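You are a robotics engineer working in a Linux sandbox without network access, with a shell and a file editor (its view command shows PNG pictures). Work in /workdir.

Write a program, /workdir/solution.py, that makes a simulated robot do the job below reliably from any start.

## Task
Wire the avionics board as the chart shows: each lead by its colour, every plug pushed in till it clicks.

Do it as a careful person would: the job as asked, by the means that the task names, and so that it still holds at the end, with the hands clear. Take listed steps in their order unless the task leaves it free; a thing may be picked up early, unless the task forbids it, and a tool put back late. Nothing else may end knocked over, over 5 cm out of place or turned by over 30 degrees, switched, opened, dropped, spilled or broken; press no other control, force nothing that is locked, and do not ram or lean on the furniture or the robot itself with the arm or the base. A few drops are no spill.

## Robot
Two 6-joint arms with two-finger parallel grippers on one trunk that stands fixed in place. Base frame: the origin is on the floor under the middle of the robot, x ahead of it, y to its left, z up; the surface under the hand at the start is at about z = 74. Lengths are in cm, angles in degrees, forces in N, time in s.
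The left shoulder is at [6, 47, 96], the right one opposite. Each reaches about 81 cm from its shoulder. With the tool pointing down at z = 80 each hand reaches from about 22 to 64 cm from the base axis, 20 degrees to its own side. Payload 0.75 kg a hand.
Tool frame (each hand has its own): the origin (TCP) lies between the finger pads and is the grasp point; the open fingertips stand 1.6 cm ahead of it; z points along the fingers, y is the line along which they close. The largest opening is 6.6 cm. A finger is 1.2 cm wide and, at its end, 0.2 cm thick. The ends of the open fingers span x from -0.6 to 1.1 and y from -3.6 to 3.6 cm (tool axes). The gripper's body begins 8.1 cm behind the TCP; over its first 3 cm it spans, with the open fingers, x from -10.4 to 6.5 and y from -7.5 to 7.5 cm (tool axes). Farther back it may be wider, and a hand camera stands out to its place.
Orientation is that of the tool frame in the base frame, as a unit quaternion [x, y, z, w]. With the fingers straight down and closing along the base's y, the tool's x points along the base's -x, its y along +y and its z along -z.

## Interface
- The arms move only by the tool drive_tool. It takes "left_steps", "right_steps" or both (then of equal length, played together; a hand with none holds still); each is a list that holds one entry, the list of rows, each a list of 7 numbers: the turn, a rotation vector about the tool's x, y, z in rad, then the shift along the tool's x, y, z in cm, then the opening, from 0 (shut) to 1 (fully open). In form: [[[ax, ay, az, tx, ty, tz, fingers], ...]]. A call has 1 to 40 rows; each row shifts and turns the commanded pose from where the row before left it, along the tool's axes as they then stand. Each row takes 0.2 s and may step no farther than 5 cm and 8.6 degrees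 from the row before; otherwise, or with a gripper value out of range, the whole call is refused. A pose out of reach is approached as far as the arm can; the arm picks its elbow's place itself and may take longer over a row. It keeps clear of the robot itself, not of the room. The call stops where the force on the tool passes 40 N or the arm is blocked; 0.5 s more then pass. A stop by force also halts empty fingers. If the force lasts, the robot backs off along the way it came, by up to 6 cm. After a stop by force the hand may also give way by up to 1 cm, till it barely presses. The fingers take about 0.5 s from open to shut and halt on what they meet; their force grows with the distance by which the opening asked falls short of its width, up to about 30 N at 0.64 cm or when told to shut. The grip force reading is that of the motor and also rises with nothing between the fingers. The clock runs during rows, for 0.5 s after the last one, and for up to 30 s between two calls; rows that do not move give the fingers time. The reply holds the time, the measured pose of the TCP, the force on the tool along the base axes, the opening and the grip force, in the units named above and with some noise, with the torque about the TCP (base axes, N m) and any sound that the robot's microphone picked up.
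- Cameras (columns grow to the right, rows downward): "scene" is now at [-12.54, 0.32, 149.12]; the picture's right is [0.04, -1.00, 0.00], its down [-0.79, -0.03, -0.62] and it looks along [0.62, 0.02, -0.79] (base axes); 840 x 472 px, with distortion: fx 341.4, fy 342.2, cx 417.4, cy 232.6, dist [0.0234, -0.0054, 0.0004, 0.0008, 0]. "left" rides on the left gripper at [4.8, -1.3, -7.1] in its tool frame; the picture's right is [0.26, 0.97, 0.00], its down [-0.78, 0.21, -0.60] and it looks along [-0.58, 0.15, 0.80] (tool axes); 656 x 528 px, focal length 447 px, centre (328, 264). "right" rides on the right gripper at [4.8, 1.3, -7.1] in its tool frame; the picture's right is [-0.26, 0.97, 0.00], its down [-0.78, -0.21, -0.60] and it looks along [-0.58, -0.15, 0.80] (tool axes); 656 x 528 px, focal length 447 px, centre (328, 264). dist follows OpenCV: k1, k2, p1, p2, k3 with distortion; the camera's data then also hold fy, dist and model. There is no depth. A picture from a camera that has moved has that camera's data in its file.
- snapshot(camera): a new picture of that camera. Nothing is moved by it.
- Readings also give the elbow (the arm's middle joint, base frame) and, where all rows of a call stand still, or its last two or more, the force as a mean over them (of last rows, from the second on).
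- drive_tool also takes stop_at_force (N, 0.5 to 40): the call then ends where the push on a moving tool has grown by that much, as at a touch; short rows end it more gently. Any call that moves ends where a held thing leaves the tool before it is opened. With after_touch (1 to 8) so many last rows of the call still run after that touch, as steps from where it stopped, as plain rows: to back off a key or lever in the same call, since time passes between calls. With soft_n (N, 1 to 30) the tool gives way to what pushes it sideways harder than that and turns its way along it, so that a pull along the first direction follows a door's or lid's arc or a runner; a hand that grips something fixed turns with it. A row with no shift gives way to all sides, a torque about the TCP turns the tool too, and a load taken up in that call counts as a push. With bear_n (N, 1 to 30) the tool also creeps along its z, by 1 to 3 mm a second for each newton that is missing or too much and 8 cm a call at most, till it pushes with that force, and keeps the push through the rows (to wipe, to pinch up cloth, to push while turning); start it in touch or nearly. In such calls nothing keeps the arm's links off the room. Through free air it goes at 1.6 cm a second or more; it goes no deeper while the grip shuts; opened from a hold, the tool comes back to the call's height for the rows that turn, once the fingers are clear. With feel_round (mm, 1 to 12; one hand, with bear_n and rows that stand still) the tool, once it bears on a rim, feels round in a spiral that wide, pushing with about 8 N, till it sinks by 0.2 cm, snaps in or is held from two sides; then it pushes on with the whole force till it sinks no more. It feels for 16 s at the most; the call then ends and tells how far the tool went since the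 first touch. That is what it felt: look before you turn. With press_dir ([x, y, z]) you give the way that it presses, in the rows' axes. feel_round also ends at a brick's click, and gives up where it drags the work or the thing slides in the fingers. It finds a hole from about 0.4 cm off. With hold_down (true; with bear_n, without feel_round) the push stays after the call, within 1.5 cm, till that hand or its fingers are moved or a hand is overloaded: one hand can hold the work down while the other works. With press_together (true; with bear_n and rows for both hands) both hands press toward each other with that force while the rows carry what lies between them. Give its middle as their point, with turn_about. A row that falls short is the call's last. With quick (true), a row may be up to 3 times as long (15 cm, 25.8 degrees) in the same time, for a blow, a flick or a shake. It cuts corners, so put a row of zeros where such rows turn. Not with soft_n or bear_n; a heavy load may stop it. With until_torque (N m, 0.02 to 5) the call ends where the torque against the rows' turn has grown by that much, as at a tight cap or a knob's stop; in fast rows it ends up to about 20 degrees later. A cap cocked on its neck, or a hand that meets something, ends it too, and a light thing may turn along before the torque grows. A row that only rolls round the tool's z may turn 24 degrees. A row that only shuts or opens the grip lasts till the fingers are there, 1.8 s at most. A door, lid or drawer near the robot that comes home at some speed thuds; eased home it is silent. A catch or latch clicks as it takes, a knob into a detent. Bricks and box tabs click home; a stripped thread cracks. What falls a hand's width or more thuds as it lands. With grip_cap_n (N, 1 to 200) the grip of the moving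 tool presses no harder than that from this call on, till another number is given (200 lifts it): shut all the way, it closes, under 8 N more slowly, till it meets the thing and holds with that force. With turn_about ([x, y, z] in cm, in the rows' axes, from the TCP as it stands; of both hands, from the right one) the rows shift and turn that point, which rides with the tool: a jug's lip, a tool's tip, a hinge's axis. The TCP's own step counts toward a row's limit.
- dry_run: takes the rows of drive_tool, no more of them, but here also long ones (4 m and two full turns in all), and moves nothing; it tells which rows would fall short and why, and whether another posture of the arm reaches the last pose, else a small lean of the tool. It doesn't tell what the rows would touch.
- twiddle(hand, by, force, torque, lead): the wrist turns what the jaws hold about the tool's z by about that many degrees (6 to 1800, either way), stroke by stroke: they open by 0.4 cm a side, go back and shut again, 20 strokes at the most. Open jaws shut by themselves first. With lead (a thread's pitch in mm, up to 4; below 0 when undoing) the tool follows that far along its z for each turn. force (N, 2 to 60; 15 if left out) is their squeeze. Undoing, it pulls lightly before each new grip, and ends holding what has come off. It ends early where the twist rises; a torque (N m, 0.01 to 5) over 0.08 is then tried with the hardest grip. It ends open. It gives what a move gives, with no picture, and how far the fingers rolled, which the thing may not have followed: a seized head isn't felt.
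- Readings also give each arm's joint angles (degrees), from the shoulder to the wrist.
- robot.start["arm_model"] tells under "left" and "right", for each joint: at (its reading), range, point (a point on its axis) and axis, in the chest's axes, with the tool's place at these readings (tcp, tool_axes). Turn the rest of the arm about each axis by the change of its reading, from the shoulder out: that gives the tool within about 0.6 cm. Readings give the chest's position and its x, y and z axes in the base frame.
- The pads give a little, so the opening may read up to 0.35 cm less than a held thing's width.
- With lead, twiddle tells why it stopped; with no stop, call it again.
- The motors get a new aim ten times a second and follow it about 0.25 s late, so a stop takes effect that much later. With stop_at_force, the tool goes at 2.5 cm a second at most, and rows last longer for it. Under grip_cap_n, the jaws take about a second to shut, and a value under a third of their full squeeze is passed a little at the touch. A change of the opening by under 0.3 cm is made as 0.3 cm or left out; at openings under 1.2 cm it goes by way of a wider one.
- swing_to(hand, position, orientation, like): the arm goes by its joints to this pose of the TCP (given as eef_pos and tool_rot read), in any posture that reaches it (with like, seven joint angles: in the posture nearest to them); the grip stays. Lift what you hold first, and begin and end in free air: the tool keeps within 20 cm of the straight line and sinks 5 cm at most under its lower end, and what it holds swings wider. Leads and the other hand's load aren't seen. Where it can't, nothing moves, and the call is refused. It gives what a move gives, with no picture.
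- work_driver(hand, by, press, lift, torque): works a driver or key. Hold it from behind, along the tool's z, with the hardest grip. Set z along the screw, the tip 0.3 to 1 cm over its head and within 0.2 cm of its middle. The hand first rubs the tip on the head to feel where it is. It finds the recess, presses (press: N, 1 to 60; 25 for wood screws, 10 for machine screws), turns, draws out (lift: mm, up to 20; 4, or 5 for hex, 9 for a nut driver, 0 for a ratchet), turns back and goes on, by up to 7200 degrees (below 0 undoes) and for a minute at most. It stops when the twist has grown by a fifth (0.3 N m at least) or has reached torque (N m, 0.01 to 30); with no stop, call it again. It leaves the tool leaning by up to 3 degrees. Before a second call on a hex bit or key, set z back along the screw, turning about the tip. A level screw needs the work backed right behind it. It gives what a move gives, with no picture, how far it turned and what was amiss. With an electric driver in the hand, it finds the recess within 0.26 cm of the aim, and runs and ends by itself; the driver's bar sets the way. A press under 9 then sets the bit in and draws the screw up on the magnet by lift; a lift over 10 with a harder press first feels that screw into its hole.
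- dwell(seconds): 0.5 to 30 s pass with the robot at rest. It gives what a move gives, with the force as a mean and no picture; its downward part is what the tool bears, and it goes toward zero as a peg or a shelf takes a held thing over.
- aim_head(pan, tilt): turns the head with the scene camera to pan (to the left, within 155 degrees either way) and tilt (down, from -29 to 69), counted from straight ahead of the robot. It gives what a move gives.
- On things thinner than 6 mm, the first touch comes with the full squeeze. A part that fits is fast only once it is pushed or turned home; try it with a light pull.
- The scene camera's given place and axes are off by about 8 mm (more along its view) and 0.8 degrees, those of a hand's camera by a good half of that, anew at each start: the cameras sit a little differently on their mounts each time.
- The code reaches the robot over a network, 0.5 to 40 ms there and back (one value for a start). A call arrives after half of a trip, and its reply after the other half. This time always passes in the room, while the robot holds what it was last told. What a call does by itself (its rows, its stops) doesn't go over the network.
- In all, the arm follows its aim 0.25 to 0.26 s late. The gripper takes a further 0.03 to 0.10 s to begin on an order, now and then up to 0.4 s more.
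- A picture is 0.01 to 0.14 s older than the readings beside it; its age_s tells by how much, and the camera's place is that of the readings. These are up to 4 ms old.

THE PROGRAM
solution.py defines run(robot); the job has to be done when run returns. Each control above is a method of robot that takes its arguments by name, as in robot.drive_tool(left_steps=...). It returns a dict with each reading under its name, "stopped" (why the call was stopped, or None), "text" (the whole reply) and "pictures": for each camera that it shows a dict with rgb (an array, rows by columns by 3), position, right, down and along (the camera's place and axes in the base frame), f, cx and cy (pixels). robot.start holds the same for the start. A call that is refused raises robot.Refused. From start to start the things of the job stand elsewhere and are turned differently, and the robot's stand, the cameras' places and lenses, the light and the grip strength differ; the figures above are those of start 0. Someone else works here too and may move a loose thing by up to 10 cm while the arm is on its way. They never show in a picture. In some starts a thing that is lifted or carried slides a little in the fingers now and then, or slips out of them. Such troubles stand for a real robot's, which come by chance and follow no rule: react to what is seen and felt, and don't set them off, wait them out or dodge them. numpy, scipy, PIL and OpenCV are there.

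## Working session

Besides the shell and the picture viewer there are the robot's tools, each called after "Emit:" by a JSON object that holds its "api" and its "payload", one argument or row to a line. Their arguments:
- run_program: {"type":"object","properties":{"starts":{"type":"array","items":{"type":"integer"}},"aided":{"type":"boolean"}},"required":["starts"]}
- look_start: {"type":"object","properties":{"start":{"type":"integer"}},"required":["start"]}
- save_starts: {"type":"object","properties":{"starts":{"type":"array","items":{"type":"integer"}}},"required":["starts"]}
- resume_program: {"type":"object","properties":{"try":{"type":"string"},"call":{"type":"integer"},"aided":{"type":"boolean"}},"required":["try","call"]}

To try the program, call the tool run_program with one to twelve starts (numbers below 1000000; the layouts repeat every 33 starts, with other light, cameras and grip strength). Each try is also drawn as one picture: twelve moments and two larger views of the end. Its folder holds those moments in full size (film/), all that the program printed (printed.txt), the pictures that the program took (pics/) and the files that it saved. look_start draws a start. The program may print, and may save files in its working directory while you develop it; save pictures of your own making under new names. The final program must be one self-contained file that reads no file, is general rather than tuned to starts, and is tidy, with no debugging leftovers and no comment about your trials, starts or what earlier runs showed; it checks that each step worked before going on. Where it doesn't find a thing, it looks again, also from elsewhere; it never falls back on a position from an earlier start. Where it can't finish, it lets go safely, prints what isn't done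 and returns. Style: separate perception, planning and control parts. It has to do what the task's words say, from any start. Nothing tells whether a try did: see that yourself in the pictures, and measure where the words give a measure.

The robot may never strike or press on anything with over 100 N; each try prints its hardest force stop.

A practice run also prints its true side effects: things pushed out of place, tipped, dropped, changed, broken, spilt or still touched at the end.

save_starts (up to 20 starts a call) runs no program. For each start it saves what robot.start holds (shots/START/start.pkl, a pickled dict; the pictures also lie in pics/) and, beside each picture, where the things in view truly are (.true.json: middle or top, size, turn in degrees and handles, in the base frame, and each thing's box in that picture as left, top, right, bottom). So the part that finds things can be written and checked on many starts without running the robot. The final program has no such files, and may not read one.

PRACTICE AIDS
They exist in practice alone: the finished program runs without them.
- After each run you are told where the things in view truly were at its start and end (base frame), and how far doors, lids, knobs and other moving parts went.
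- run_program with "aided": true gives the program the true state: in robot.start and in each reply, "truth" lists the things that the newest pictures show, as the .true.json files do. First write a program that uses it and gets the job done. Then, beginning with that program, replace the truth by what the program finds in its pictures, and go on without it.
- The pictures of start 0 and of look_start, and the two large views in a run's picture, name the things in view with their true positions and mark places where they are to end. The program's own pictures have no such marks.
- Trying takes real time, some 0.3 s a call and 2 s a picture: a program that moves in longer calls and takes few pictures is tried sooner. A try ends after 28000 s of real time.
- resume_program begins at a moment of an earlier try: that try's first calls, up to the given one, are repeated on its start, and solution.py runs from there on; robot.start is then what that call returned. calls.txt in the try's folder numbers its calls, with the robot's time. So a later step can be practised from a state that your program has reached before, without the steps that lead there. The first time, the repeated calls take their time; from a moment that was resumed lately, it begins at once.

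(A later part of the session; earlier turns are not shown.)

```bash
cd /workdir; ls; wc -l src/*; cat r1.py; cat build.sh
```

```text
__pycache__
aims.pkl
aims.py
b1.pkl
b2.pkl
bench.py
build.sh
bview.py
cal17.pkl
cases.pkl
dbg.py
dbg.txt
dev.py
e1.py
e2.py
e3.py
ed.py
endview.py
ex_am.py
ex_base.py
ex_base2.py
ex_base3.py
exp.py
fake
fake.py
ft1.py
full.py
k.pkl
keys.py
lab1.py
lastpics.py
log.pkl
mk.py
mkbench.py
mkres.py
mont.py
off.py
p1.py
p2.py
p3.py
pics
r1.py
rep.sh
res_head.py
runs
sfm.pkl
sfm.py
sh.sh
shots
show.py
solution.py
src
src_v1
src_v2
src_v3
src_v4
src_v5
src_v6
src_v7
src_v8
start0
t1.py
t10.py
t11.py
t12.py
t13.py
t14.py
t15.py
t16.py
t17.py
t18.py
t19.py
t2.py
t20.py
t21.py
t22.py
t23.py
t24.py
t25.py
t26.py
t27.py
t28.py
t29.py
t3.py
t30.py
t31.py
t32.py
t33.py
t34.py
t35.py
t36.py
t37.py
t38.py
t39.py
t4.py
t40.py
t41.py
t42.py
t43.py
t44.py
t45.py
t46.py
t47.py
t48.py
t49.py
t5.py
t50.py
t51.py
t52.py
t53.py
t54.py
t55.py
t56.py
t57.py
t58.py
t59.py
t6.py
t60.py
t61.py
t62.py
t63.py
t64.py
t65.py
t66.py
t67.py
t68.py
t69.py
t7.py
t70.py
t71.py
t72.py
t73.py
t74.py
t75.py
t8.py
t9.py
v
wb.py
    11 src/0_head.py
   166 src/a_geometry.py
   111 src/b_models.py
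   151 src/c_picture.py
   263 src/d_plugs.py
   242 src/e_board.py
   210 src/f_planning.py
   177 src/g_control.py
   723 src/h_skills.py
   261 src/i_job.py
  2315 total
def run(robot):
    k = resumed(robot); H = k.hands; s = 'left'
    try:
        k.lead = LEADS['black']; k.arms['left'].opening = 1.0; k.arms['right'].opening = 2.05 / FULL_GAP
        for place, az, tilt in (((50, 22, 91), -70, 85), ((50, 22, 97), -75, 125), ((50, 22, 91), -70, 85), ((48, 30, 83), -70, 85), ((50, 21, 83), -70, 85), ((50, 21, 95), -70, 85)):
            st = k.planner.stance(s, pose(tool_axes(az, tilt), place), FULL_GAP); say(place, az, tilt, st.cost, st.q is not None and np.degrees(st.q))
            if st.cost < np.inf or tilt > 100: H.move(s, st.tool, speed=12); H.wait(1); scene(k)
    except Exception: say(traceback.format_exc())
    finally: dump(k)
#!/bin/bash
# build.sh [extra files]: concatenates the sources into solution.py
cd /workdir; cat src/[0a-y]_*.py "$@" > solution.py; python -m py_compile solution.py
```

```bash
cd /workdir; cat src/i_job.py
```

```text
# =============================================================================
# The job
# =============================================================================

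@dataclass
class Plan:
    """Which hand plugs into which socket first, and how each hand has to hold the lead for that."""
    cost: float
    side: str
    socket: str
    holds: dict


@dataclass
class Pick:
    """A hand that can take a lying plug, and the lead that lies across its cord, if any."""
    cost: float
    side: str
    sighting: Sighting
    cover: Lead


class Job(Skills):
    """Decides each next step from what is in the hands and in the sockets.

    Where one hand has to do both ends, the other keeps the second by its cord for that hand to take over.
    That is a gamble if the plug must then hang one particular way round.
    """
    NEW_GRIP_COST, TAKE_OVER_COST, GAMBLE_COST, SWAP_COST, FAIR_GRASP_COST = 25, 12, 8, 2, 30
    MOST_STEPS, MOST_SETBACKS = 40, 10
    # Places to look for a lead, nearest first: x, and the distance aside from the board's middle.
    LOOKOUTS = (((39, 27), (39, 40)), ((27, 22), (27, 42), (54, 27), (54, 44)), ((28, 6), (42, 8), (40, 54)))

    def __init__(self, robot):
        super().__init__(robot)
        self.surveys, self.failed_grasps, self.lifted = {}, [], set()
        self.stalls = self.restarts = 0
        self.failures = dict.fromkeys(CHART, 0)

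    def open_sockets(self):
        return [name for name in self.lead.sockets if name not in self.planner.seated]

    # ---- choosing

    def possible_holds(self, side, new):
        """Costed holds: the new ones that the hand could take, and the one of their kind that it has."""
        present = self.holds.get(side)
        kept = [(0, present)] if present and present.by_cord == new[0].by_cord and not present.spoilt else []
        return kept + [(self.NEW_GRIP_COST * bool(present), hold) for hold in new]

    def fitting_holds(self, side, socket, seated):
        """The new holds with which a hand can get at a socket, each with its cost."""
        options = [self.easiest_seating(side, socket, [(0, new)], seated)[:2] for new in self.new_holds()]
        return [option for option in options if option[0] < np.inf]

    def easiest_seating(self, side, socket, holds, seated):
        """The cheapest of the costed holds for a socket: cost, hold and stance."""
        options = ((cost + stance.cost, hold, stance) for cost, hold in holds for stance in self.seatings(side, socket, hold.grip, seated))
        return cheapest(options) or (np.inf, None, None)

    def plan(self):
        options = []
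        lower = min(SIDES, key=lambda side: self.hands.tool(side)[2, 3] if side in self.holds else 0)
        for (socket, second), side in product(permutations(self.lead.sockets), SIDES):
            other, then = OTHER[side], {**self.planner.seated, socket: self.lead.plug}
            cost, hold, stance = self.easiest_seating(side, socket, self.possible_holds(side, self.new_holds()), self.planner.seated)
            if stance is None:
                continue
            cost += self.SWAP_COST * (side != lower)
            shared = self.easiest_seating(other, second, self.possible_holds(other, self.new_holds()), then)[:2]
            again = self.fitting_holds(side, second, then) if shared[0] > self.TAKE_OVER_COST else []
            gamble = self.GAMBLE_COST * (1 + 4 * self.restarts) * (len(again) < len(self.new_holds()))
            alone = [(self.TAKE_OVER_COST + gamble + more + extra, cord)
                     for more, _ in again for extra, cord in self.possible_holds(other, self.new_holds(by_cord=True))]
            options += [(cost + more, stance, socket, {side: hold, other: helping}) for more, helping in (shared, *alone)]
        best = Plan(np.inf, None, None, None)
        for cost, stance, socket, holds in sorted(options, key=first):
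            if cost < best.cost:
                cost += min(waiting for waiting, _ in self.waiting_places(OTHER[stance.side], holds, stance))
                if cost < best.cost:
                    best = Plan(cost, stance.side, socket, holds)
        if best.cost == np.inf:
            raise Setback("the hands can't get at the sockets")
        return best

    def lying_options(self, picture):
        for sighting in lying_plugs(picture, self.lead, self.calibration.board()):
            run, cover = follow_cord(picture, self.lead, sighting)
            failures = sum(np.linalg.norm(place - sighting.middle) < 2 for place in self.failed_grasps)
            doubt = 40 * ramp(sighting.mark, 0.9, 0.6) + 12 * ramp(clutter(picture, self.lead, sighting), 0.15, 0.3) + 12 * failures
            doubt += 6 * ramp(run, 20, 5) if cover else 25 * ramp(run, 6, 3)
            for side in SIDES:
                cost = doubt + min(grasp[0] for grasp in self.table_grasps(side, sighting))
                yield Pick(cost, side, sighting, cover if sighting.mark > 0.85 else None)

    def search(self):
        """The ways to pick the lead up, cheapest first. It looks farther afield only while none is fair."""
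        picks = []
        for places in self.LOOKOUTS:
            for lookout in product(SIDES, places):
                if lookout not in self.surveys:
                    self.surveys[lookout] = self.survey(lookout[0], *lookout[1])
                if self.surveys[lookout] is not None:
                    picks += self.lying_options(self.surveys[lookout])
            picks.sort(key=lambda pick: pick.cost)
            if picks and picks[0].cost < self.FAIR_GRASP_COST:
                break
        return picks

    def goes_first(self, cover):
        """A lead with round plugs rolls far when one is drawn from under it, so it is taken before that one."""
        return cover.plug.round and not self.failures[cover] and not any(name in self.planner.seated for name in cover.sockets)

    def fetch(self, passed=()):
        """Finds the lead, or turns to one that lies across it, and takes the plug that is easiest to get at."""
        if self.lead in self.lifted:
            self.lifted.remove(self.lead)
            self.surveys.clear()
            for side in SIDES:
                self.shake_out(side)
        picks = self.search()
        for pick in picks:
            if pick.cover and pick.cover not in passed and self.goes_first(pick.cover):
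                passed, self.lead = (*passed, self.lead), pick.cover
                return self.fetch(passed)
        if not picks or picks[0].cost == np.inf:
            raise Setback("the lead lies out of reach" if picks else "the lead is not to be seen")
        self.surveys = {lookout: picture for lookout, picture in self.surveys.items() if lookout[0] != picks[0].side}
        self.failed_grasps.append(picks[0].sighting.middle)
        self.take_from_table(picks[0].side, picks[0].sighting)
        self.lifted.add(self.lead)

    # ---- doing

    def start_afresh(self):
        """Pulls out the end that is seated, to have the whole lead in hand again."""
        socket = next(name for name in self.lead.sockets if name in self.planner.seated)
        others = {name: plug for name, plug in self.planner.seated.items() if name != socket}
        best = cheapest(self.easiest_seating(side, socket, [(0, new) for new in self.new_holds()], others)
                        for side in SIDES if side not in self.holds)
        if best is None:
            return self.lay_down() if self.holds else self.give_up()
        self.restarts += 1
        self.unplug(socket, *best[1:])

    @staticmethod
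    def give_up():
        raise Setback("the hands can't get at the sockets")

    def finish_second_end(self, socket):
        """With one end seated. A hand that has only the cord passes the plug under its fingers to the other."""
        for side, hold in self.holds.items():
            if hold.by_cord and OTHER[side] in self.holds:
                self.let_go(side)
                return self.rest(side)
        for side, hold in self.holds.items():
            if self.stalls < 3 and hold.by_cord:
                wanted = self.fitting_holds(OTHER[side], socket, self.planner.seated)
                if wanted:
                    return self.pass_loose_plug(side, wanted)
            elif self.stalls < 3 and not hold.spoilt and self.easiest_seating(side, socket, [(0, hold)], self.planner.seated)[1]:
                return self.plug_in(side, socket)
        self.start_afresh()

    def next_step(self):
        self.check_holds()
        sockets = self.open_sockets()
        if len(sockets) == 1:
            return self.finish_second_end(sockets[0])
        if not self.holds:
            return self.fetch()
        plan = self.plan()
        if len(self.holds) == 1:
            holder = next(iter(self.holds))
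            return self.lay_down() if self.stalls > 3 else self.pass_loose_plug(holder, [(0, plan.holds[OTHER[holder]])])
        for side in reversed(list(self.holds)):
            if plan.holds[side] is not self.holds[side] or (self.stalls > 2 and side == plan.side):
                return self.release_end(side)
        self.plug_in(plan.side, plan.socket)

    def recover(self):
        """Takes the push off, and gets the empty hands out of the way."""
        self.surveys.clear()
        for side in SIDES:
            self.hands.relax(side)
        self.forget_lost_holds()
        for side in SIDES:
            if side not in self.holds:
                self.hands.set_gap(side, max(self.arms[side].gap, 2))
                if self.hands.tool(side)[2, 3] < self.rest_pose(side)[2, 3] - 3:
                    self.back_off(side)
                self.rest(side)

    def wire(self, lead):
        """Plugs in both ends of a lead, or of one that has to go before it."""
        self.lead, self.failed_grasps = lead, []
        self.stalls, self.restarts, setbacks, shaken = 0, 0, 0, False
        for _ in range(self.MOST_STEPS):
            self.planner.whim = min(6, 2 * self.stalls)
            try:
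                if shaken:
                    shaken = False
                    self.recover()
                if not self.open_sockets() or setbacks > self.MOST_SETBACKS or (self.stalls > 4 and not self.holds):
                    break
                self.next_step()
                self.stalls = 0
            except Setback as setback:
                print(f"{self.lead.colour} lead: {setback}")
                self.stalls, setbacks, shaken = self.stalls + 1, setbacks + 1, True
        self.empty_hands()
        self.failures[self.lead] += bool(self.open_sockets())

    def empty_hands(self):
        self.planner.whim = 0
        try:
            self.lay_down()
        except Setback:
            for side in self.holds:
                self.hands.set_gap(side, 3)
            self.holds.clear()

    def unfinished(self):
        return [lead for lead in CHART if any(name not in self.planner.seated for name in lead.sockets)]

    def look_over(self):
        """Clears the hands away, and forgets the plugs that turn out to be no longer in their sockets."""
        try:
            self.recover()
            for side in SIDES:
                for name in self.open_holes(side):
                    del self.planner.seated[name]
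        except Setback as setback:
            print(f"Looking the board over: {setback}")

    def wire_all(self):
        """Takes the leads in their order. One that is heard to come out is put right at once, one that fails at the end."""
        for _ in range(2 * len(CHART)):
            leads, pops = [lead for lead in self.unfinished() if self.failures[lead] < 2], self.hands.pops
            if not leads:
                return
            self.wire(min(leads, key=self.failures.get))
            if self.hands.pops > pops or len(leads) == 1:
                self.look_over()


def run(robot):
    job = Job(robot)
    for _ in range(3):
        try:
            job.get_ready()
            break
        except Setback as setback:
            print(f"Getting ready: {setback}")
    else:
        print("Not done: no lead is plugged in.")
        return
    job.wire_all()
    for lead in job.unfinished():
        print(f"Not done: the {lead.colour} lead.")
```

```bash
cd /workdir; cat src/h_skills.py
```

```text
# =============================================================================
# Skills: looking about, taking hold, pushing home
# =============================================================================

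@dataclass
class Hold:
    """How a hand has its end of the lead.

    That is the plug's pose in the tool's frame, whether it has only the cord, by how many degrees the far plug
    turned out to be twisted when it hung free, and whether the plug has shifted too far to be pushed home.
    """
    grip: np.ndarray
    by_cord: bool = False
    twist: float = 0.0
    spoilt: bool = False

    @property
    def across(self):
        return abs(self.grip[1, 0]) > 0.7

    def cord_end(self):
        return PINCH if self.by_cord else carry(self.grip, CORD_END)

    def free_length(self):
        return CORD_LENGTH - (CORD_END[2] - CORD_GRIP[2]) * self.by_cord

    def width(self, plug):
        return CORD_WIDTH if self.by_cord else plug.thickness if self.across else plug.width

    def overhang(self):
        """How far the fingertips stand out past the plug's shoulder, where they would meet the socket first."""
        return carry(inverse(self.grip), np.vstack(finger_parts(0)) * [1, 0, 1])[:, 2].max()

    def upright_tool(self, cord_end, azimuth):
        """The tool's pose that has the plug point down, with the cord leaving the hold at a place."""
        axes = upright((0, 0, 0), azimuth) @ inverse(pose(frame_along(self.grip[:3, 2], [0, 1, 0]), self.grip[:3, 3]))
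        return shifted(axes, cord_end - carry(axes, self.cord_end()))


def facing(plug_pose, azimuth):
    """A round plug's pose, rolled to suit a hand that comes along the azimuth."""
    return pose(frame_along(plug_pose[:3, 2], heading(azimuth + 90)), plug_pose[:3, 3])


def flipped(plug_pose):
    return plug_pose @ pose(rotation(np.pi * UP))


def roll_between(plug_pose, other):
    """By how many degrees another hanging flat plug is turned, within a quarter turn either way."""
    return (azimuth_of(other[:3, 1]) - azimuth_of(plug_pose[:3, 1]) + 90) % 180 - 90


class Skills:
    """The single steps of the job. Each checks its own outcome and raises Setback if it failed."""

    def __init__(self, robot):
        self.robot, self.hands = robot, Hands(robot)
        self.calibration, self.arms = self.hands.calibration, self.hands.arms
        self.planner, self.lead, self.holds = None, None, {}

    # ---- getting about

    def stance_now(self, side):
        tool, arm = self.hands.tool(side), self.arms[side]
        return Stance(side, tool, arm.q, self.planner.balls(side, tool, arm.q, arm.gap), 0.0)

    def anchors(self):
        return [self.calibration.socket(name) - CORD_END for name in self.lead.sockets if name in self.planner.seated]

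    def overstretch(self, tools):
        if not self.holds:
            return 0
        ends = [carry(tools[side], hold.cord_end()) for side, hold in self.holds.items()] + self.anchors()
        length = min(hold.free_length() for hold in self.holds.values())
        return max((np.linalg.norm(a - b) - (length - 2) for a, b in permutations(ends, 2)), default=0)

    def detours(self, sides):
        """Readings with the hands above the board, each to its own side."""
        board = self.calibration.board()[:3, 3]
        for height, back, azimuth in product((20, 13), (4, 10), (60, 30)):
            stances = [self.planner.stance(side, pose(tool_axes(-azimuth * OUTWARD[side], 40), board + [-back, 7.5 * OUTWARD[side], height]), 2)
                       for side in sides]
            if all(stance.cost < np.inf for stance in stances):
                yield {stance.side: stance.q for stance in stances}

    def travel(self, tools, **options):
        """Takes hands to true poses by a free way."""
        goals = {side: self.hands.readings_for(side, tool) for side, tool in tools.items()}
        goals = {side: q for side, q in goals.items() if abs(q - self.arms[side].q).max() > np.radians(1.5)}
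        if not goals:
            return
        legs = self.planner.route({side: arm.q for side, arm in self.arms.items()}, goals,
                                  {side: arm.gap for side, arm in self.arms.items()}, self.overstretch, self.detours(goals))
        if legs is None:
            raise Setback("no free way for the " + " and the ".join(goals) + " hand")
        for ends, lift in legs:
            self.hands.sweep(ends, lift, **options)
            self.check_holds()

    @staticmethod
    def rest_pose(side):
        return pose(tool_axes(-25 * OUTWARD[side], 0), (30, 36 * OUTWARD[side], 100))

    def rest(self, *sides):
        self.travel({side: self.rest_pose(side) for side in sides})

    def viewing(self, side, target, axes, distance, dip=0.0):
        """Tool pose from which the camera sees a target at a distance, dip degrees under the picture's middle."""
        spot = carry(self.calibration.mount(side), distance * np.array([0, -np.sin(np.radians(dip)), np.cos(np.radians(dip))]))
        return pose(axes, target - axes @ spot)

    # ---- the board

    def find_board(self):
        for pan, tilt in ((0, 50), (-10, 44), (8, 56)):
            self.hands.absorb(self.robot.aim_head(pan=pan, tilt=tilt))
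            picture = Picture(self.hands.snapshot("scene"))
            found = locate_board(picture, USUAL_TABLE_Z)
            if found is not None:
                self.calibration.place_board(found[0], found[1], USUAL_TABLE_Z + SOCKET_HEIGHT, found[2])
                return locate_table(picture, USUAL_TABLE_Z)
        raise Setback("the board is not to be seen")

    def measure_mount(self, side):
        for turn in (0, 25, -25, 50):
            if turn:
                self.travel({side: self.rest_pose(side) @ pose(rotation(UP * np.radians(turn)))})
            found = fit_fingers(Picture(self.hands.snapshot(side)), self.calibration.mounts[side], self.arms[side].gap)
            if found:
                return self.calibration.place_camera(side, *found)
        raise Setback(f"the {side} camera doesn't show its fingertips")

    def study_board(self, side):
        """Looks at the board from several sides, which calibrates the arm."""
        middle, views, gains = self.calibration.board()[:3, 3], 0, []
        radial = azimuth_of(middle - self.arms[side].chain.shoulder)
        for turn, tilt, distance, dip in ((0, -5, 30, 0), (50, -15, 24, 0), (40, 42, 22, 16), (-35, 42, 22, 16), (-30, 5, 22, 0)):
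            axes = tool_axes(radial + turn * OUTWARD[side], tilt)
            stance = best_stance(
                self.planner.stance(side, self.viewing(side, middle + [-back, aside * OUTWARD[side], 0], axes, distance, dip), FULL_GAP)
                for back in (0, 3) for aside in (2, 6, 10))
            if stance:
                self.travel({side: stance.tool})
                picture = self.hands.look(side)
                if self.calibration.observe(side, self.arms[side].q, picture, self.planner.free_sockets(), dark_spots(picture), 5):
                    views += 1
                    gains.append(colour_gains(picture, self.calibration.board()))
        gains = [g for g in gains if g is not None]
        if views < 3 or not gains:
            raise Setback(f"the {side} camera doesn't show the sockets")
        self.hands.gains[side] = self.hands.gains[side] * np.median(gains, 0)

    def get_ready(self):
        for side in SIDES:
            self.arms[side].opening = 1.0
        self.hands.sweep({side: self.hands.readings_for(side, self.rest_pose(side)) for side in SIDES}, lift=3)
        self.planner = Planner(self.calibration, self.find_board())
        for side in SIDES:
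            self.measure_mount(side)
            self.study_board(side)
            self.rest(side)

    # ---- taking a lead from the table

    def survey(self, side, x, aside):
        """A picture from above of a place on the table, aside from the board's middle; None if the arm can't take one."""
        target = np.array([x, self.calibration.board()[1, 3] + OUTWARD[side] * aside, self.planner.table_z])
        stance = best_stance(
            self.planner.stance(side, self.viewing(side, target, tool_axes(turn * OUTWARD[side], tilt), 36), FULL_GAP)
            for turn in (10, -10, -30) for tilt in (-30, -20, -10, 0, 10))
        if stance is None:
            return None
        self.arms[side].opening = 1.0
        self.travel({side: stance.tool, OTHER[side]: self.rest_pose(OTHER[side])})
        return self.hands.look(side)

    def shake_out(self, side):
        """Tips an empty hand forth and back over the mat, so that a lead that has caught on it slides off there."""
        self.arms[side].opening = 1.0
        for x, tilt in ((50, 85), (34, -45)):
            place = (x, self.calibration.board()[1, 3] + 26 * OUTWARD[side], self.planner.table_z + 17)
            stance = best_stance(self.planner.stance(side, pose(tool_axes(-turn * OUTWARD[side], tilt), place), FULL_GAP) for turn in (0, 60))
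            if stance:
                self.travel({side: stance.tool}, speed=15)
        self.rest(side)

    def level_tool(self, plug_pose, grip, floor_z):
        """The tool's pose above a lying plug for a grip, with the fingertips clear of the floor."""
        tool = min((T @ inverse(grip) for T in (plug_pose, flipped(plug_pose))), key=lambda T: T[2, 2])
        return shifted(tool, UP * max(0.0, floor_z + 0.08 - carry(tool, np.vstack(finger_parts(0)))[:, 2].min()))

    def table_grasps(self, side, sighting, shift=0.0, rise=0.0):
        """Costed ways to take a lying plug, shift nearer its pin and rise higher than usual: the grip and the tool's pose."""
        plug, on_edge = self.lead.plug, lies_on_edge(self.lead.plug, sighting.pose)
        lying = lying_pose(sighting.middle, sighting.pose[:3, 2], on_edge)
        for slant, extra in ((SLANT, 0), (70, 16), (90, 14), (110, 18)):
            grip = grip_pose((PLUG_GRIP if slant == SLANT else MIDDLE) + [0, 0, shift], slant, on_edge)
            tool = self.level_tool(lying, grip, sighting.middle[2] - (plug.width if on_edge else plug.thickness) / 2 + rise)
            cost = extra + sum(self.planner.stance(side, shifted(tool, UP * up), plug.width + 1.3).cost for up in (0, 6)) / 2
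            yield cost, shifted(grip, (lying[:3, 3] - (tool @ grip)[:3, 3]) @ tool[:3, :3]), tool

    def look_down_on(self, side, sighting, height, margin, doubt):
        """Brings the open hand to a height over a lying plug. Gives its picture, and where the plug lies in that."""
        grasp = cheapest(self.table_grasps(side, sighting))
        if grasp is None:
            raise Setback("the plug lies out of reach")
        self.arms[side].opening = (self.lead.plug.width + 2 * margin) / FULL_GAP
        if height > 3:
            self.travel({side: shifted(grasp[2], UP * height), OTHER[side]: self.rest_pose(OTHER[side])})
        else:
            self.hands.move(side, shifted(grasp[2], UP * height))
        picture, wider = self.hands.look(side), lying_doubt(lies_on_edge(self.lead.plug, sighting.pose), 0.5, 1.2, 16, 10)
        seen = find_plug(picture, self.lead, Sighting(sighting.pose, doubt), [wider], 0.68)
        if seen is None:
            raise Setback("the plug isn't where it was")
        return picture, seen

    def take_from_table(self, side, sighting):
        on_edge = lies_on_edge(self.lead.plug, sighting.pose)
        height_doubt, lean_doubt = (0.25, 3) if floor_depth(self.calibration.board(), sighting.middle) == SOCKET_HEIGHT else (0.8, 10)
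        picture, rough = self.look_down_on(side, sighting, 6, 1.25, lying_doubt(on_edge, height_doubt, 1.2, 8, lean_doubt))
        shift, margin, rise = clear_grip(picture, self.lead, rough)
        _, fine = self.look_down_on(side, rough, 2, FINGER_MARGIN, lying_doubt(on_edge, 0.15, 0.3, 4, 3))
        _, grip, tool = cheapest(self.table_grasps(side, fine, shift, rise)) or cheapest(self.table_grasps(side, rough))
        if margin < FINGER_MARGIN:
            self.hands.set_gap(side, self.lead.plug.width + 2 * margin)
        self.hands.settle(side, shifted(tool, UP * 1.2), PINCH, 0.3 * margin, 2)
        self.hands.move(side, tool, speed=5)
        if self.arms[side].wrench[2] < TOUCH:
            self.hands.settle(side, tool, PINCH, 0.2, 1)
        self.close_on(side, Hold(inverse(self.hands.tool(side)) @ tool @ grip))
        self.hands.move(side, shifted(self.hands.tool(side), UP * 6), speed=6)
        self.measure_hold(side, self.hands.look(side))

    # ---- what is in hand

    def new_holds(self, by_cord=False):
        if by_cord:
            return [Hold(grip_pose(CORD_GRIP, CORD_SLANT), by_cord)]
        return [Hold(shifted(grip_pose(PLUG_GRIP, SLANT, across), TIPWARD)) for across in ([False] if self.lead.plug.round else [False, True])]

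    def has_hold(self, side, hold):
        width = hold.width(self.lead.plug)
        return width - (0.33 if hold.by_cord else 0.3) < self.arms[side].gap < width + (0.15 if hold.by_cord else 0.02)

    def forget_lost_holds(self):
        """Gives the hands whose fingers have closed on nothing since they took hold."""
        lost = [side for side, hold in self.holds.items()
                if self.arms[side].gap < hold.width(self.lead.plug) - (0.33 if hold.by_cord else 0.45)]
        for side in lost:
            del self.holds[side]
        return lost

    def check_holds(self):
        for side in self.forget_lost_holds():
            raise Setback(f"the lead has slipped from the {side} hand")

    def close_on(self, side, hold):
        """Shuts a hand. A flat plug may turn between the fingers as they meet it."""
        hold.grip[1, 3] = 0
        self.hands.set_gap(side, 0)
        for result in (hold, Hold(hold.grip @ pose(rotation(UP * np.pi / 2)), hold.by_cord)):
            if self.has_hold(side, result):
                self.holds[side] = result
                return
        gap = self.arms[side].gap
        self.hands.set_gap(side, self.lead.plug.width + 1.3)
        raise Setback(f"the {side} fingers closed to {gap:.2f} cm")

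    def measure_hold(self, side, picture, least=0.55):
        """Updates where the plug sits in the fingers. Tells whether the picture showed it."""
        self.check_holds()
        hold, tool = self.holds[side], self.hands.tool(side)
        square = pose(frame_along(hold.grip[:3, 2] * [1, 0, 1], [0, 1, 0]), hold.grip[:3, 3] * [1, 0, 1])
        if hold.across:
            square = square @ pose(rotation(UP * np.pi / 2))
        doubts = [spread((0.04, shift, shift), (turn, 1.5, 1.5)) if hold.across else spread((shift, 0.04, shift), (1.5, turn, 1.5))
                  for shift, turn in ((0.25, 4), (0.4, 12), (0.8, 28))]
        seen = find_plug(picture, self.lead, Sighting(tool @ square, doubts[0]), doubts[1:], least)
        if seen:
            hold.grip = inverse(tool) @ seen.pose
        return seen is not None

    @staticmethod
    def drawn_back(tool, share=1.0):
        return shifted(tool, share * (1.5 * UP - 3.5 * tool[:3, 2]))
< truncated lines 289-486 >
...LANT), by_cord=True))])
        end = carry(self.loose_plug(high, self.holds[keeper]), CORD_END)
        low = shifted(low, end - carry(low, hold.cord_end()))
        if self.hands.tool(side)[2, 3] > self.hands.tool(keeper)[2, 3] - 8:
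            level = (high[2, 3] - low[2, 3]) / 2
            self.travel({keeper: shifted(high, [0, 7 * OUTWARD[keeper], -level]), side: shifted(low, [0, 7 * OUTWARD[side], level])})
        self.travel({keeper: high, side: low}, speed=12)
        self.let_go(side)

    # ---- plugging in

    def seatings(self, side, socket, grip, seated):
        """Stances with a plug in this grip home in the socket. It costs if other plugs would hide that from the camera."""
        board, mouth = azimuth_of(self.calibration.board()[:3, 0]), self.calibration.socket(socket)
        if self.lead.plug.round:
            grip = pose(frame_along(grip[:3, 2], [0, 1, 0]), grip[:3, 3])
        gap = Hold(grip).width(self.lead.plug) + 0.5
        for azimuth in range(-100, 101, 10) if self.lead.plug.round else (0, 180):
            stance = self.planner.stance(side, upright(mouth, board + azimuth) @ inverse(grip), gap, seated=seated)
            eye = (stance.tool @ self.calibration.mount(side))[:3, 3] + 2 * UP
            sight = np.column_stack([np.linspace(mouth, eye, 16), np.zeros(16)])
            yield replace(stance, cost=stance.cost + 6 * ramp(gap_between(sight, self.planner.plug_balls(seated)), 0.8, 0))

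    def waiting_places(self, side, holds, working):
        """Costed poses in which a hand keeps its end near while the other works in the given stance."""
        hold, now = holds[side], self.hands.tool(side)[:3, 3]
        others = [working] + [self.planner.stance(working.side, shifted(working.tool, up * UP - back * working.tool[:3, 2]), 2)
                              for up, back in ((7, 0), (1.5, 3.5), (4.5, 8))]
        anchor = carry(working.tool, holds[working.side].cord_end())
        rings = ((12, 8), (9, 11)) if hold.by_cord else ((14, 6), (12, 10))
        for bearing, (radius, height), azimuth in product(range(30, 211, 30), rings, range(-10, 111, 30)):
            place = anchor + radius * heading(bearing * OUTWARD[side]) + height * UP
            stance = self.planner.stance(side, hold.upright_tool(place, -azimuth * OUTWARD[side]), 1.2, others)
            yield stance.cost + 0.05 * np.linalg.norm(place - now), stance.tool

    def go_to_work(self, working, hold, tool):
        """Brings a hand to a pose near its working stance, and the other to rest or, with its end, to a place to wait."""
        side, other = working.side, OTHER[working.side]
        if other not in self.holds:
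            return self.travel({side: tool, other: self.rest_pose(other)}, speed=15)
        places = sorted(self.waiting_places(other, {**self.holds, side: hold}, working), key=first)
        if places[0][0] == np.inf:
            raise Setback("no room for the other hand")
        self.travel({side: tool, other: places[0][1]}, speed=15)

    def plug_in(self, side, socket):
        working = best_stance(self.seatings(side, socket, self.holds[side].grip, self.planner.seated))
        if working is None:
            raise Setback(f"the {side} hand can't get at {socket}")
        self.go_to_work(working, self.holds[side], shifted(working.tool, 7 * UP))
        self.push_home(side, socket, azimuth_of((working.tool @ self.holds[side].grip)[:3, 1]) - 90)
        self.let_go(side)
        self.rest(side)

    def tip_offset(self, side, socket):
        """Where the held plug's tip is, seen from the socket's mouth."""
        return carry(self.hands.tool(side) @ self.holds[side].grip, self.lead.plug.tip) - self.calibration.socket(socket)

    def tool_for_tip(self, side, socket, azimuth, offset):
        """The tool's pose with the held plug upright and its tip at an offset from the socket's mouth."""
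        shoulder = self.calibration.socket(socket) + offset + self.lead.plug.tip
        return upright(shoulder, azimuth) @ inverse(self.holds[side].grip)

    def sight_socket(self, side, socket, picture):
        """Corrects the arm's calibration by a socket's mouth. Tells whether the picture showed it."""
        mouth = find_mouth(picture, self.lead.plug, self.calibration.board() @ pose(None, [*SOCKETS[socket], 0]))
        return mouth is not None and self.calibration.observe(side, self.arms[side].q, picture, [socket], mouth[None], 1) > 0

    def take_aim(self, side, socket, azimuth):
        """Brings the plug just over the socket, and sees where both truly are. Tells whether the socket showed."""
        plug, plug_shown, socket_shown = self.lead.plug, False, False
        for height, aside in ((0.9, 0), (1.6, 1.0), (1.6, -1.0), (5, 0), (9, 0)):
            if plug_shown and (socket_shown or height > 2):
                break
            self.hands.move(side, self.tool_for_tip(side, socket, azimuth, height * UP + aside * heading(azimuth + 90)), speed=10)
            picture = self.hands.look(side)
            plug_shown = plug_shown or self.measure_hold(side, picture, 0.75 if height < 2 else 0.55)
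            socket_shown = socket_shown or (height < 2 and self.sight_socket(side, socket, picture))
        home = self.planner.stance(side, self.tool_for_tip(side, socket, azimuth, 0.3 * UP - plug.tip), plug.width)
        if not plug_shown or home.cost == np.inf or self.holds[side].overhang() > 0:
            self.holds[side].spoilt = True
            raise Setback("the plug has shifted in the fingers")
        if np.linalg.norm(self.tip_offset(side, socket) - 0.9 * UP) > 0.8:
            self.hands.move(side, self.tool_for_tip(side, socket, azimuth, 0.9 * UP), speed=10)
        return socket_shown

    def push_home(self, side, socket, azimuth):
        """From above the socket: pushes the plug in till it clicks."""
        clicks = self.hands.clicks
        for doubt, brushing in ((1.0, None), (1.4, 0), (1.8, 90)):
            search = MouthSearch(azimuth, doubt * np.array((0.14, 0.08) if self.take_aim(side, socket, azimuth) else (0.2, 0.2)))
            if brushing is not None:
                self.brush_over(side, socket, azimuth, azimuth + brushing)
            try:
                if self.feel_for_mouth(side, socket, azimuth, search):
                    self.bear_down(side, socket, azimuth, clicks)
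            except Setback as setback:
                print(f"{self.lead.colour} lead: {setback}")
            self.hands.relax(side)
            if self.hands.clicks > clicks:
                self.planner.seated[socket] = self.lead.plug
                return
            self.draw_out(side, socket)
        raise Setback(f"no click from {socket}")

    def brush_over(self, side, socket, azimuth, bearing):
        """Draws the pin low along the mouth's edge, which pushes away a cord that lies on the socket."""
        tip = carry(self.holds[side].grip, self.lead.plug.tip)
        tools = [self.tool_for_tip(side, socket, azimuth, along * heading(bearing) + 0.5 * heading(bearing + 90) + height * UP)
                 for along, height in ((-1.2, 1.5), (-1.2, 0.1), (1.3, 0.1), (0.8, 1.5))]
        if all(self.planner.stance(side, tool, self.arms[side].gap).cost < np.inf for tool in tools):
            for tool in tools:
                self.hands.settle(side, tool, tip, 0.15, 2)

    def feel_for_mouth(self, side, socket, azimuth, search):
        """Sets the pin down where the mouth is likeliest to be, again and again. Tells whether it has sunk in."""
        tip, drift = carry(self.holds[side].grip, self.lead.plug.tip), np.zeros(3)
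        for _ in range(6):
            aim = search.best() - drift
            self.hands.settle(side, self.tool_for_tip(side, socket, azimuth, aim + 0.3 * UP), tip, 0.12)
            self.hands.press(side, self.tool_for_tip(side, socket, azimuth, aim - 0.1 * UP), tip, -6 * UP)
            landed = self.tip_offset(side, socket)
            self.hands.press(side, self.tool_for_tip(side, socket, azimuth, landed), tip, -11 * UP)
            pushed = self.tip_offset(side, socket)
            if pushed[2] < np.clip(landed[2] - 0.1, -0.18, -0.05):
                return True
            search.missed(pushed)
            drift += 0.5 * (landed - aim - drift) * [1, 1, 0]
            self.draw_out(side, socket, 0.6)
        return False

    def bear_down(self, side, socket, azimuth, clicks):
        """With the pin in the socket: pushes harder and harder, easing any push from the side, and rocks a plug that jams."""
        plug, sideways = self.lead.plug, np.zeros(3)
        tip, entry = carry(self.holds[side].grip, plug.tip), self.tip_offset(side, socket) * [1, 1, 0]
        steps = [(12, 0, 0), (15, 0, 0), (20, 0, 0), (20, 0, 0), (22, 2, 0), (22, -2, 0), (22, 0, 2.5), (22, 0, -2.5),
                 (26, 3.5, 0), (26, -3.5, 0), (28, 0, 0)]
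        for newtons, lean, nod in steps:
            offset = entry + self.tip_offset(side, socket) * UP
            pivot = pose(None, self.calibration.socket(socket) + offset)
            rock = pose(rotation(np.radians(lean) * heading(azimuth) + np.radians(nod) * heading(azimuth + 90)))
            tool = pivot @ rock @ inverse(pivot) @ self.tool_for_tip(side, socket, azimuth, offset)
            self.hands.press(side, tool, tip, sideways - newtons * UP)
            now, felt = self.tip_offset(side, socket), self.arms[side].wrench[:3] * [1, 1, 0]
            if self.hands.clicks > clicks:
                if now[2] < 0.07 - plug.pin_length or lean or nod:
                    return
            elif np.linalg.norm(now[:2] - entry[:2]) > 0.45 or (newtons >= 20 and now[2] > -0.3):
                raise Setback(f"the plug doesn't go into {socket}")
            sideways = np.clip(sideways + 0.7 * felt * ramp(np.linalg.norm(felt), 4, 8), -12, 12)

    def draw_out(self, side, socket, height=2.0):
        """Pulls the held plug straight up, rocking it if need be, till its tip is at a height over the socket."""
        start, tip = self.hands.tool(side), carry(self.holds[side].grip, self.lead.plug.tip)
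        for newtons, lean in ((5, 0), (10, 0), (15, 0), (18, 2), (18, -2), (22, 0), (26, 3), (26, -3), (32, 0)):
            if self.tip_offset(side, socket)[2] < -0.1:
                rock = pose(rotation(np.radians(lean) * np.cross(self.holds[side].grip[:3, 2], [0, 1, 0])))
                tool = shifted(start, (self.hands.tool(side) - start)[:3, 3] * UP) @ pose(None, tip) @ rock @ pose(None, -tip)
                self.hands.press(side, tool, tip, newtons * UP)
        self.hands.relax(side)
        self.check_holds()
        if self.tip_offset(side, socket)[2] < -0.25:
            raise Setback(f"the plug is stuck in {socket}")
        self.hands.move(side, shifted(self.hands.tool(side), max(0.2, height - self.tip_offset(side, socket)[2]) * UP), speed=8)

    def unplug(self, socket, hold, working):
        """Takes a seated plug in the given stance and pulls it out."""
        side, plug = working.side, self.lead.plug
        self.arms[side].opening = (hold.width(plug) + 1) / FULL_GAP
        self.go_to_work(working, hold, self.drawn_back(working.tool, 1.3))
        self.hands.move(side, self.drawn_back(working.tool, 0.6), speed=10)
        seen = find_plug(self.hands.look(side), self.lead, Sighting(working.tool @ hold.grip, spread(0.2, 1.5)))
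        if seen is None:
            raise Setback(f"the plug in {socket} is not to be seen")
        tool = shifted(working.tool, seen.middle - carry(working.tool @ hold.grip, MIDDLE))
        self.hands.settle(side, tool, PINCH, 0.12)
        self.close_on(side, Hold(inverse(self.hands.tool(side)) @ tool @ hold.grip))
        try:
            self.draw_out(side, socket)
        except Setback:
            if side in self.holds:
                self.hands.relax(side)
                self.let_go(side)
            raise
        del self.planner.seated[socket]
        self.hands.move(side, shifted(self.hands.tool(side), 4 * UP), speed=10)
        self.measure_hold(side, self.hands.look(side))

    # ---- looking the work over, and giving up

    def open_holes(self, side):
        """The sockets that show empty from above though a plug has clicked in them."""
        board = self.calibration.board()[:3, 3]
        stance = best_stance(
            self.planner.stance(side, self.viewing(side, board + [0, 5 * OUTWARD[side], 0], tool_axes(-turn * OUTWARD[side], tilt), 30, 12), FULL_GAP)
            for turn in (0, 20, 40) for tilt in (-10, 5))
        if stance is None:
            return []
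        self.arms[side].opening = 1.0
        self.travel({side: stance.tool})
        picture, empty = self.hands.look(side), []
        self.rest(side)
        spots = picture.on_level(dark_spots(picture), board[2])
        for lead, name in ((lead, name) for lead in CHART for name in lead.sockets if name in self.planner.seated):
            mouth = self.calibration.socket(name)
            if (np.linalg.norm(spots - mouth, axis=1) < 0.5).any() and shows_bare(picture, self.calibration.board(), name):
                if find_plug(picture, lead, Sighting(upright(mouth, 0), spread(0.3, 2))) is None:
                    empty.append(name)
        return empty

    def laying_ways(self, side):
        """Costed ways to put a held end down: the tool's poses, from above to the last."""
        hold, board, anchors = self.holds[side], self.calibration.board(), self.anchors()
        if anchors:
            places = [(anchors[0] + 11 * heading(bearing), bearing) for bearing in range(0, 360, 30)]
        else:
            places = [(np.array([x, board[1, 3] + aside * OUTWARD[side], 0]), 180) for x in (30, 35) for aside in (27, 33, 39)]
        for (place, bearing), turn, height in product(places, range(-150, 181, 30), (0.8, 2, 5)):
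            floor_z = board[2, 3] - floor_depth(board, place)
            last = self.level_tool(lying_pose((*place[:2], floor_z + height), heading(bearing + turn), hold.across), hold.grip, floor_z)
            raised = pose(tool_axes(azimuth_of(last[:3, 1]) - 90, 10), last[:3, 3] + [17, 0, 20])
            way = [shifted(last, 5 * UP), last] if anchors else [shifted(raised, 9 * UP), raised, last]
            cost = self.planner.stance(side, last, 3).cost + 3 * last[2, 3] + abs(turn) / 15
            if cost < np.inf:
                yield cost + self.planner.stance(side, way[0], 3).cost / 2, way

    def lay_down(self):
        """Lays the lead out on the mat, away from its edge; or, with one end seated, lowers the other. Then lets go."""
        if len(self.holds) == 2:
            self.release_end(min(SIDES, key=lambda side: self.hands.tool(side)[2, 3]))
        for side in list(self.holds):
            self.rest(OTHER[side])
            best = cheapest(self.laying_ways(side))
            if best:
                self.travel({side: best[1][0]}, speed=15, smooth=True)
                for tool in best[1][1:]:
                    self.hands.move(side, tool, speed=8)
            self.let_go(side)
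```

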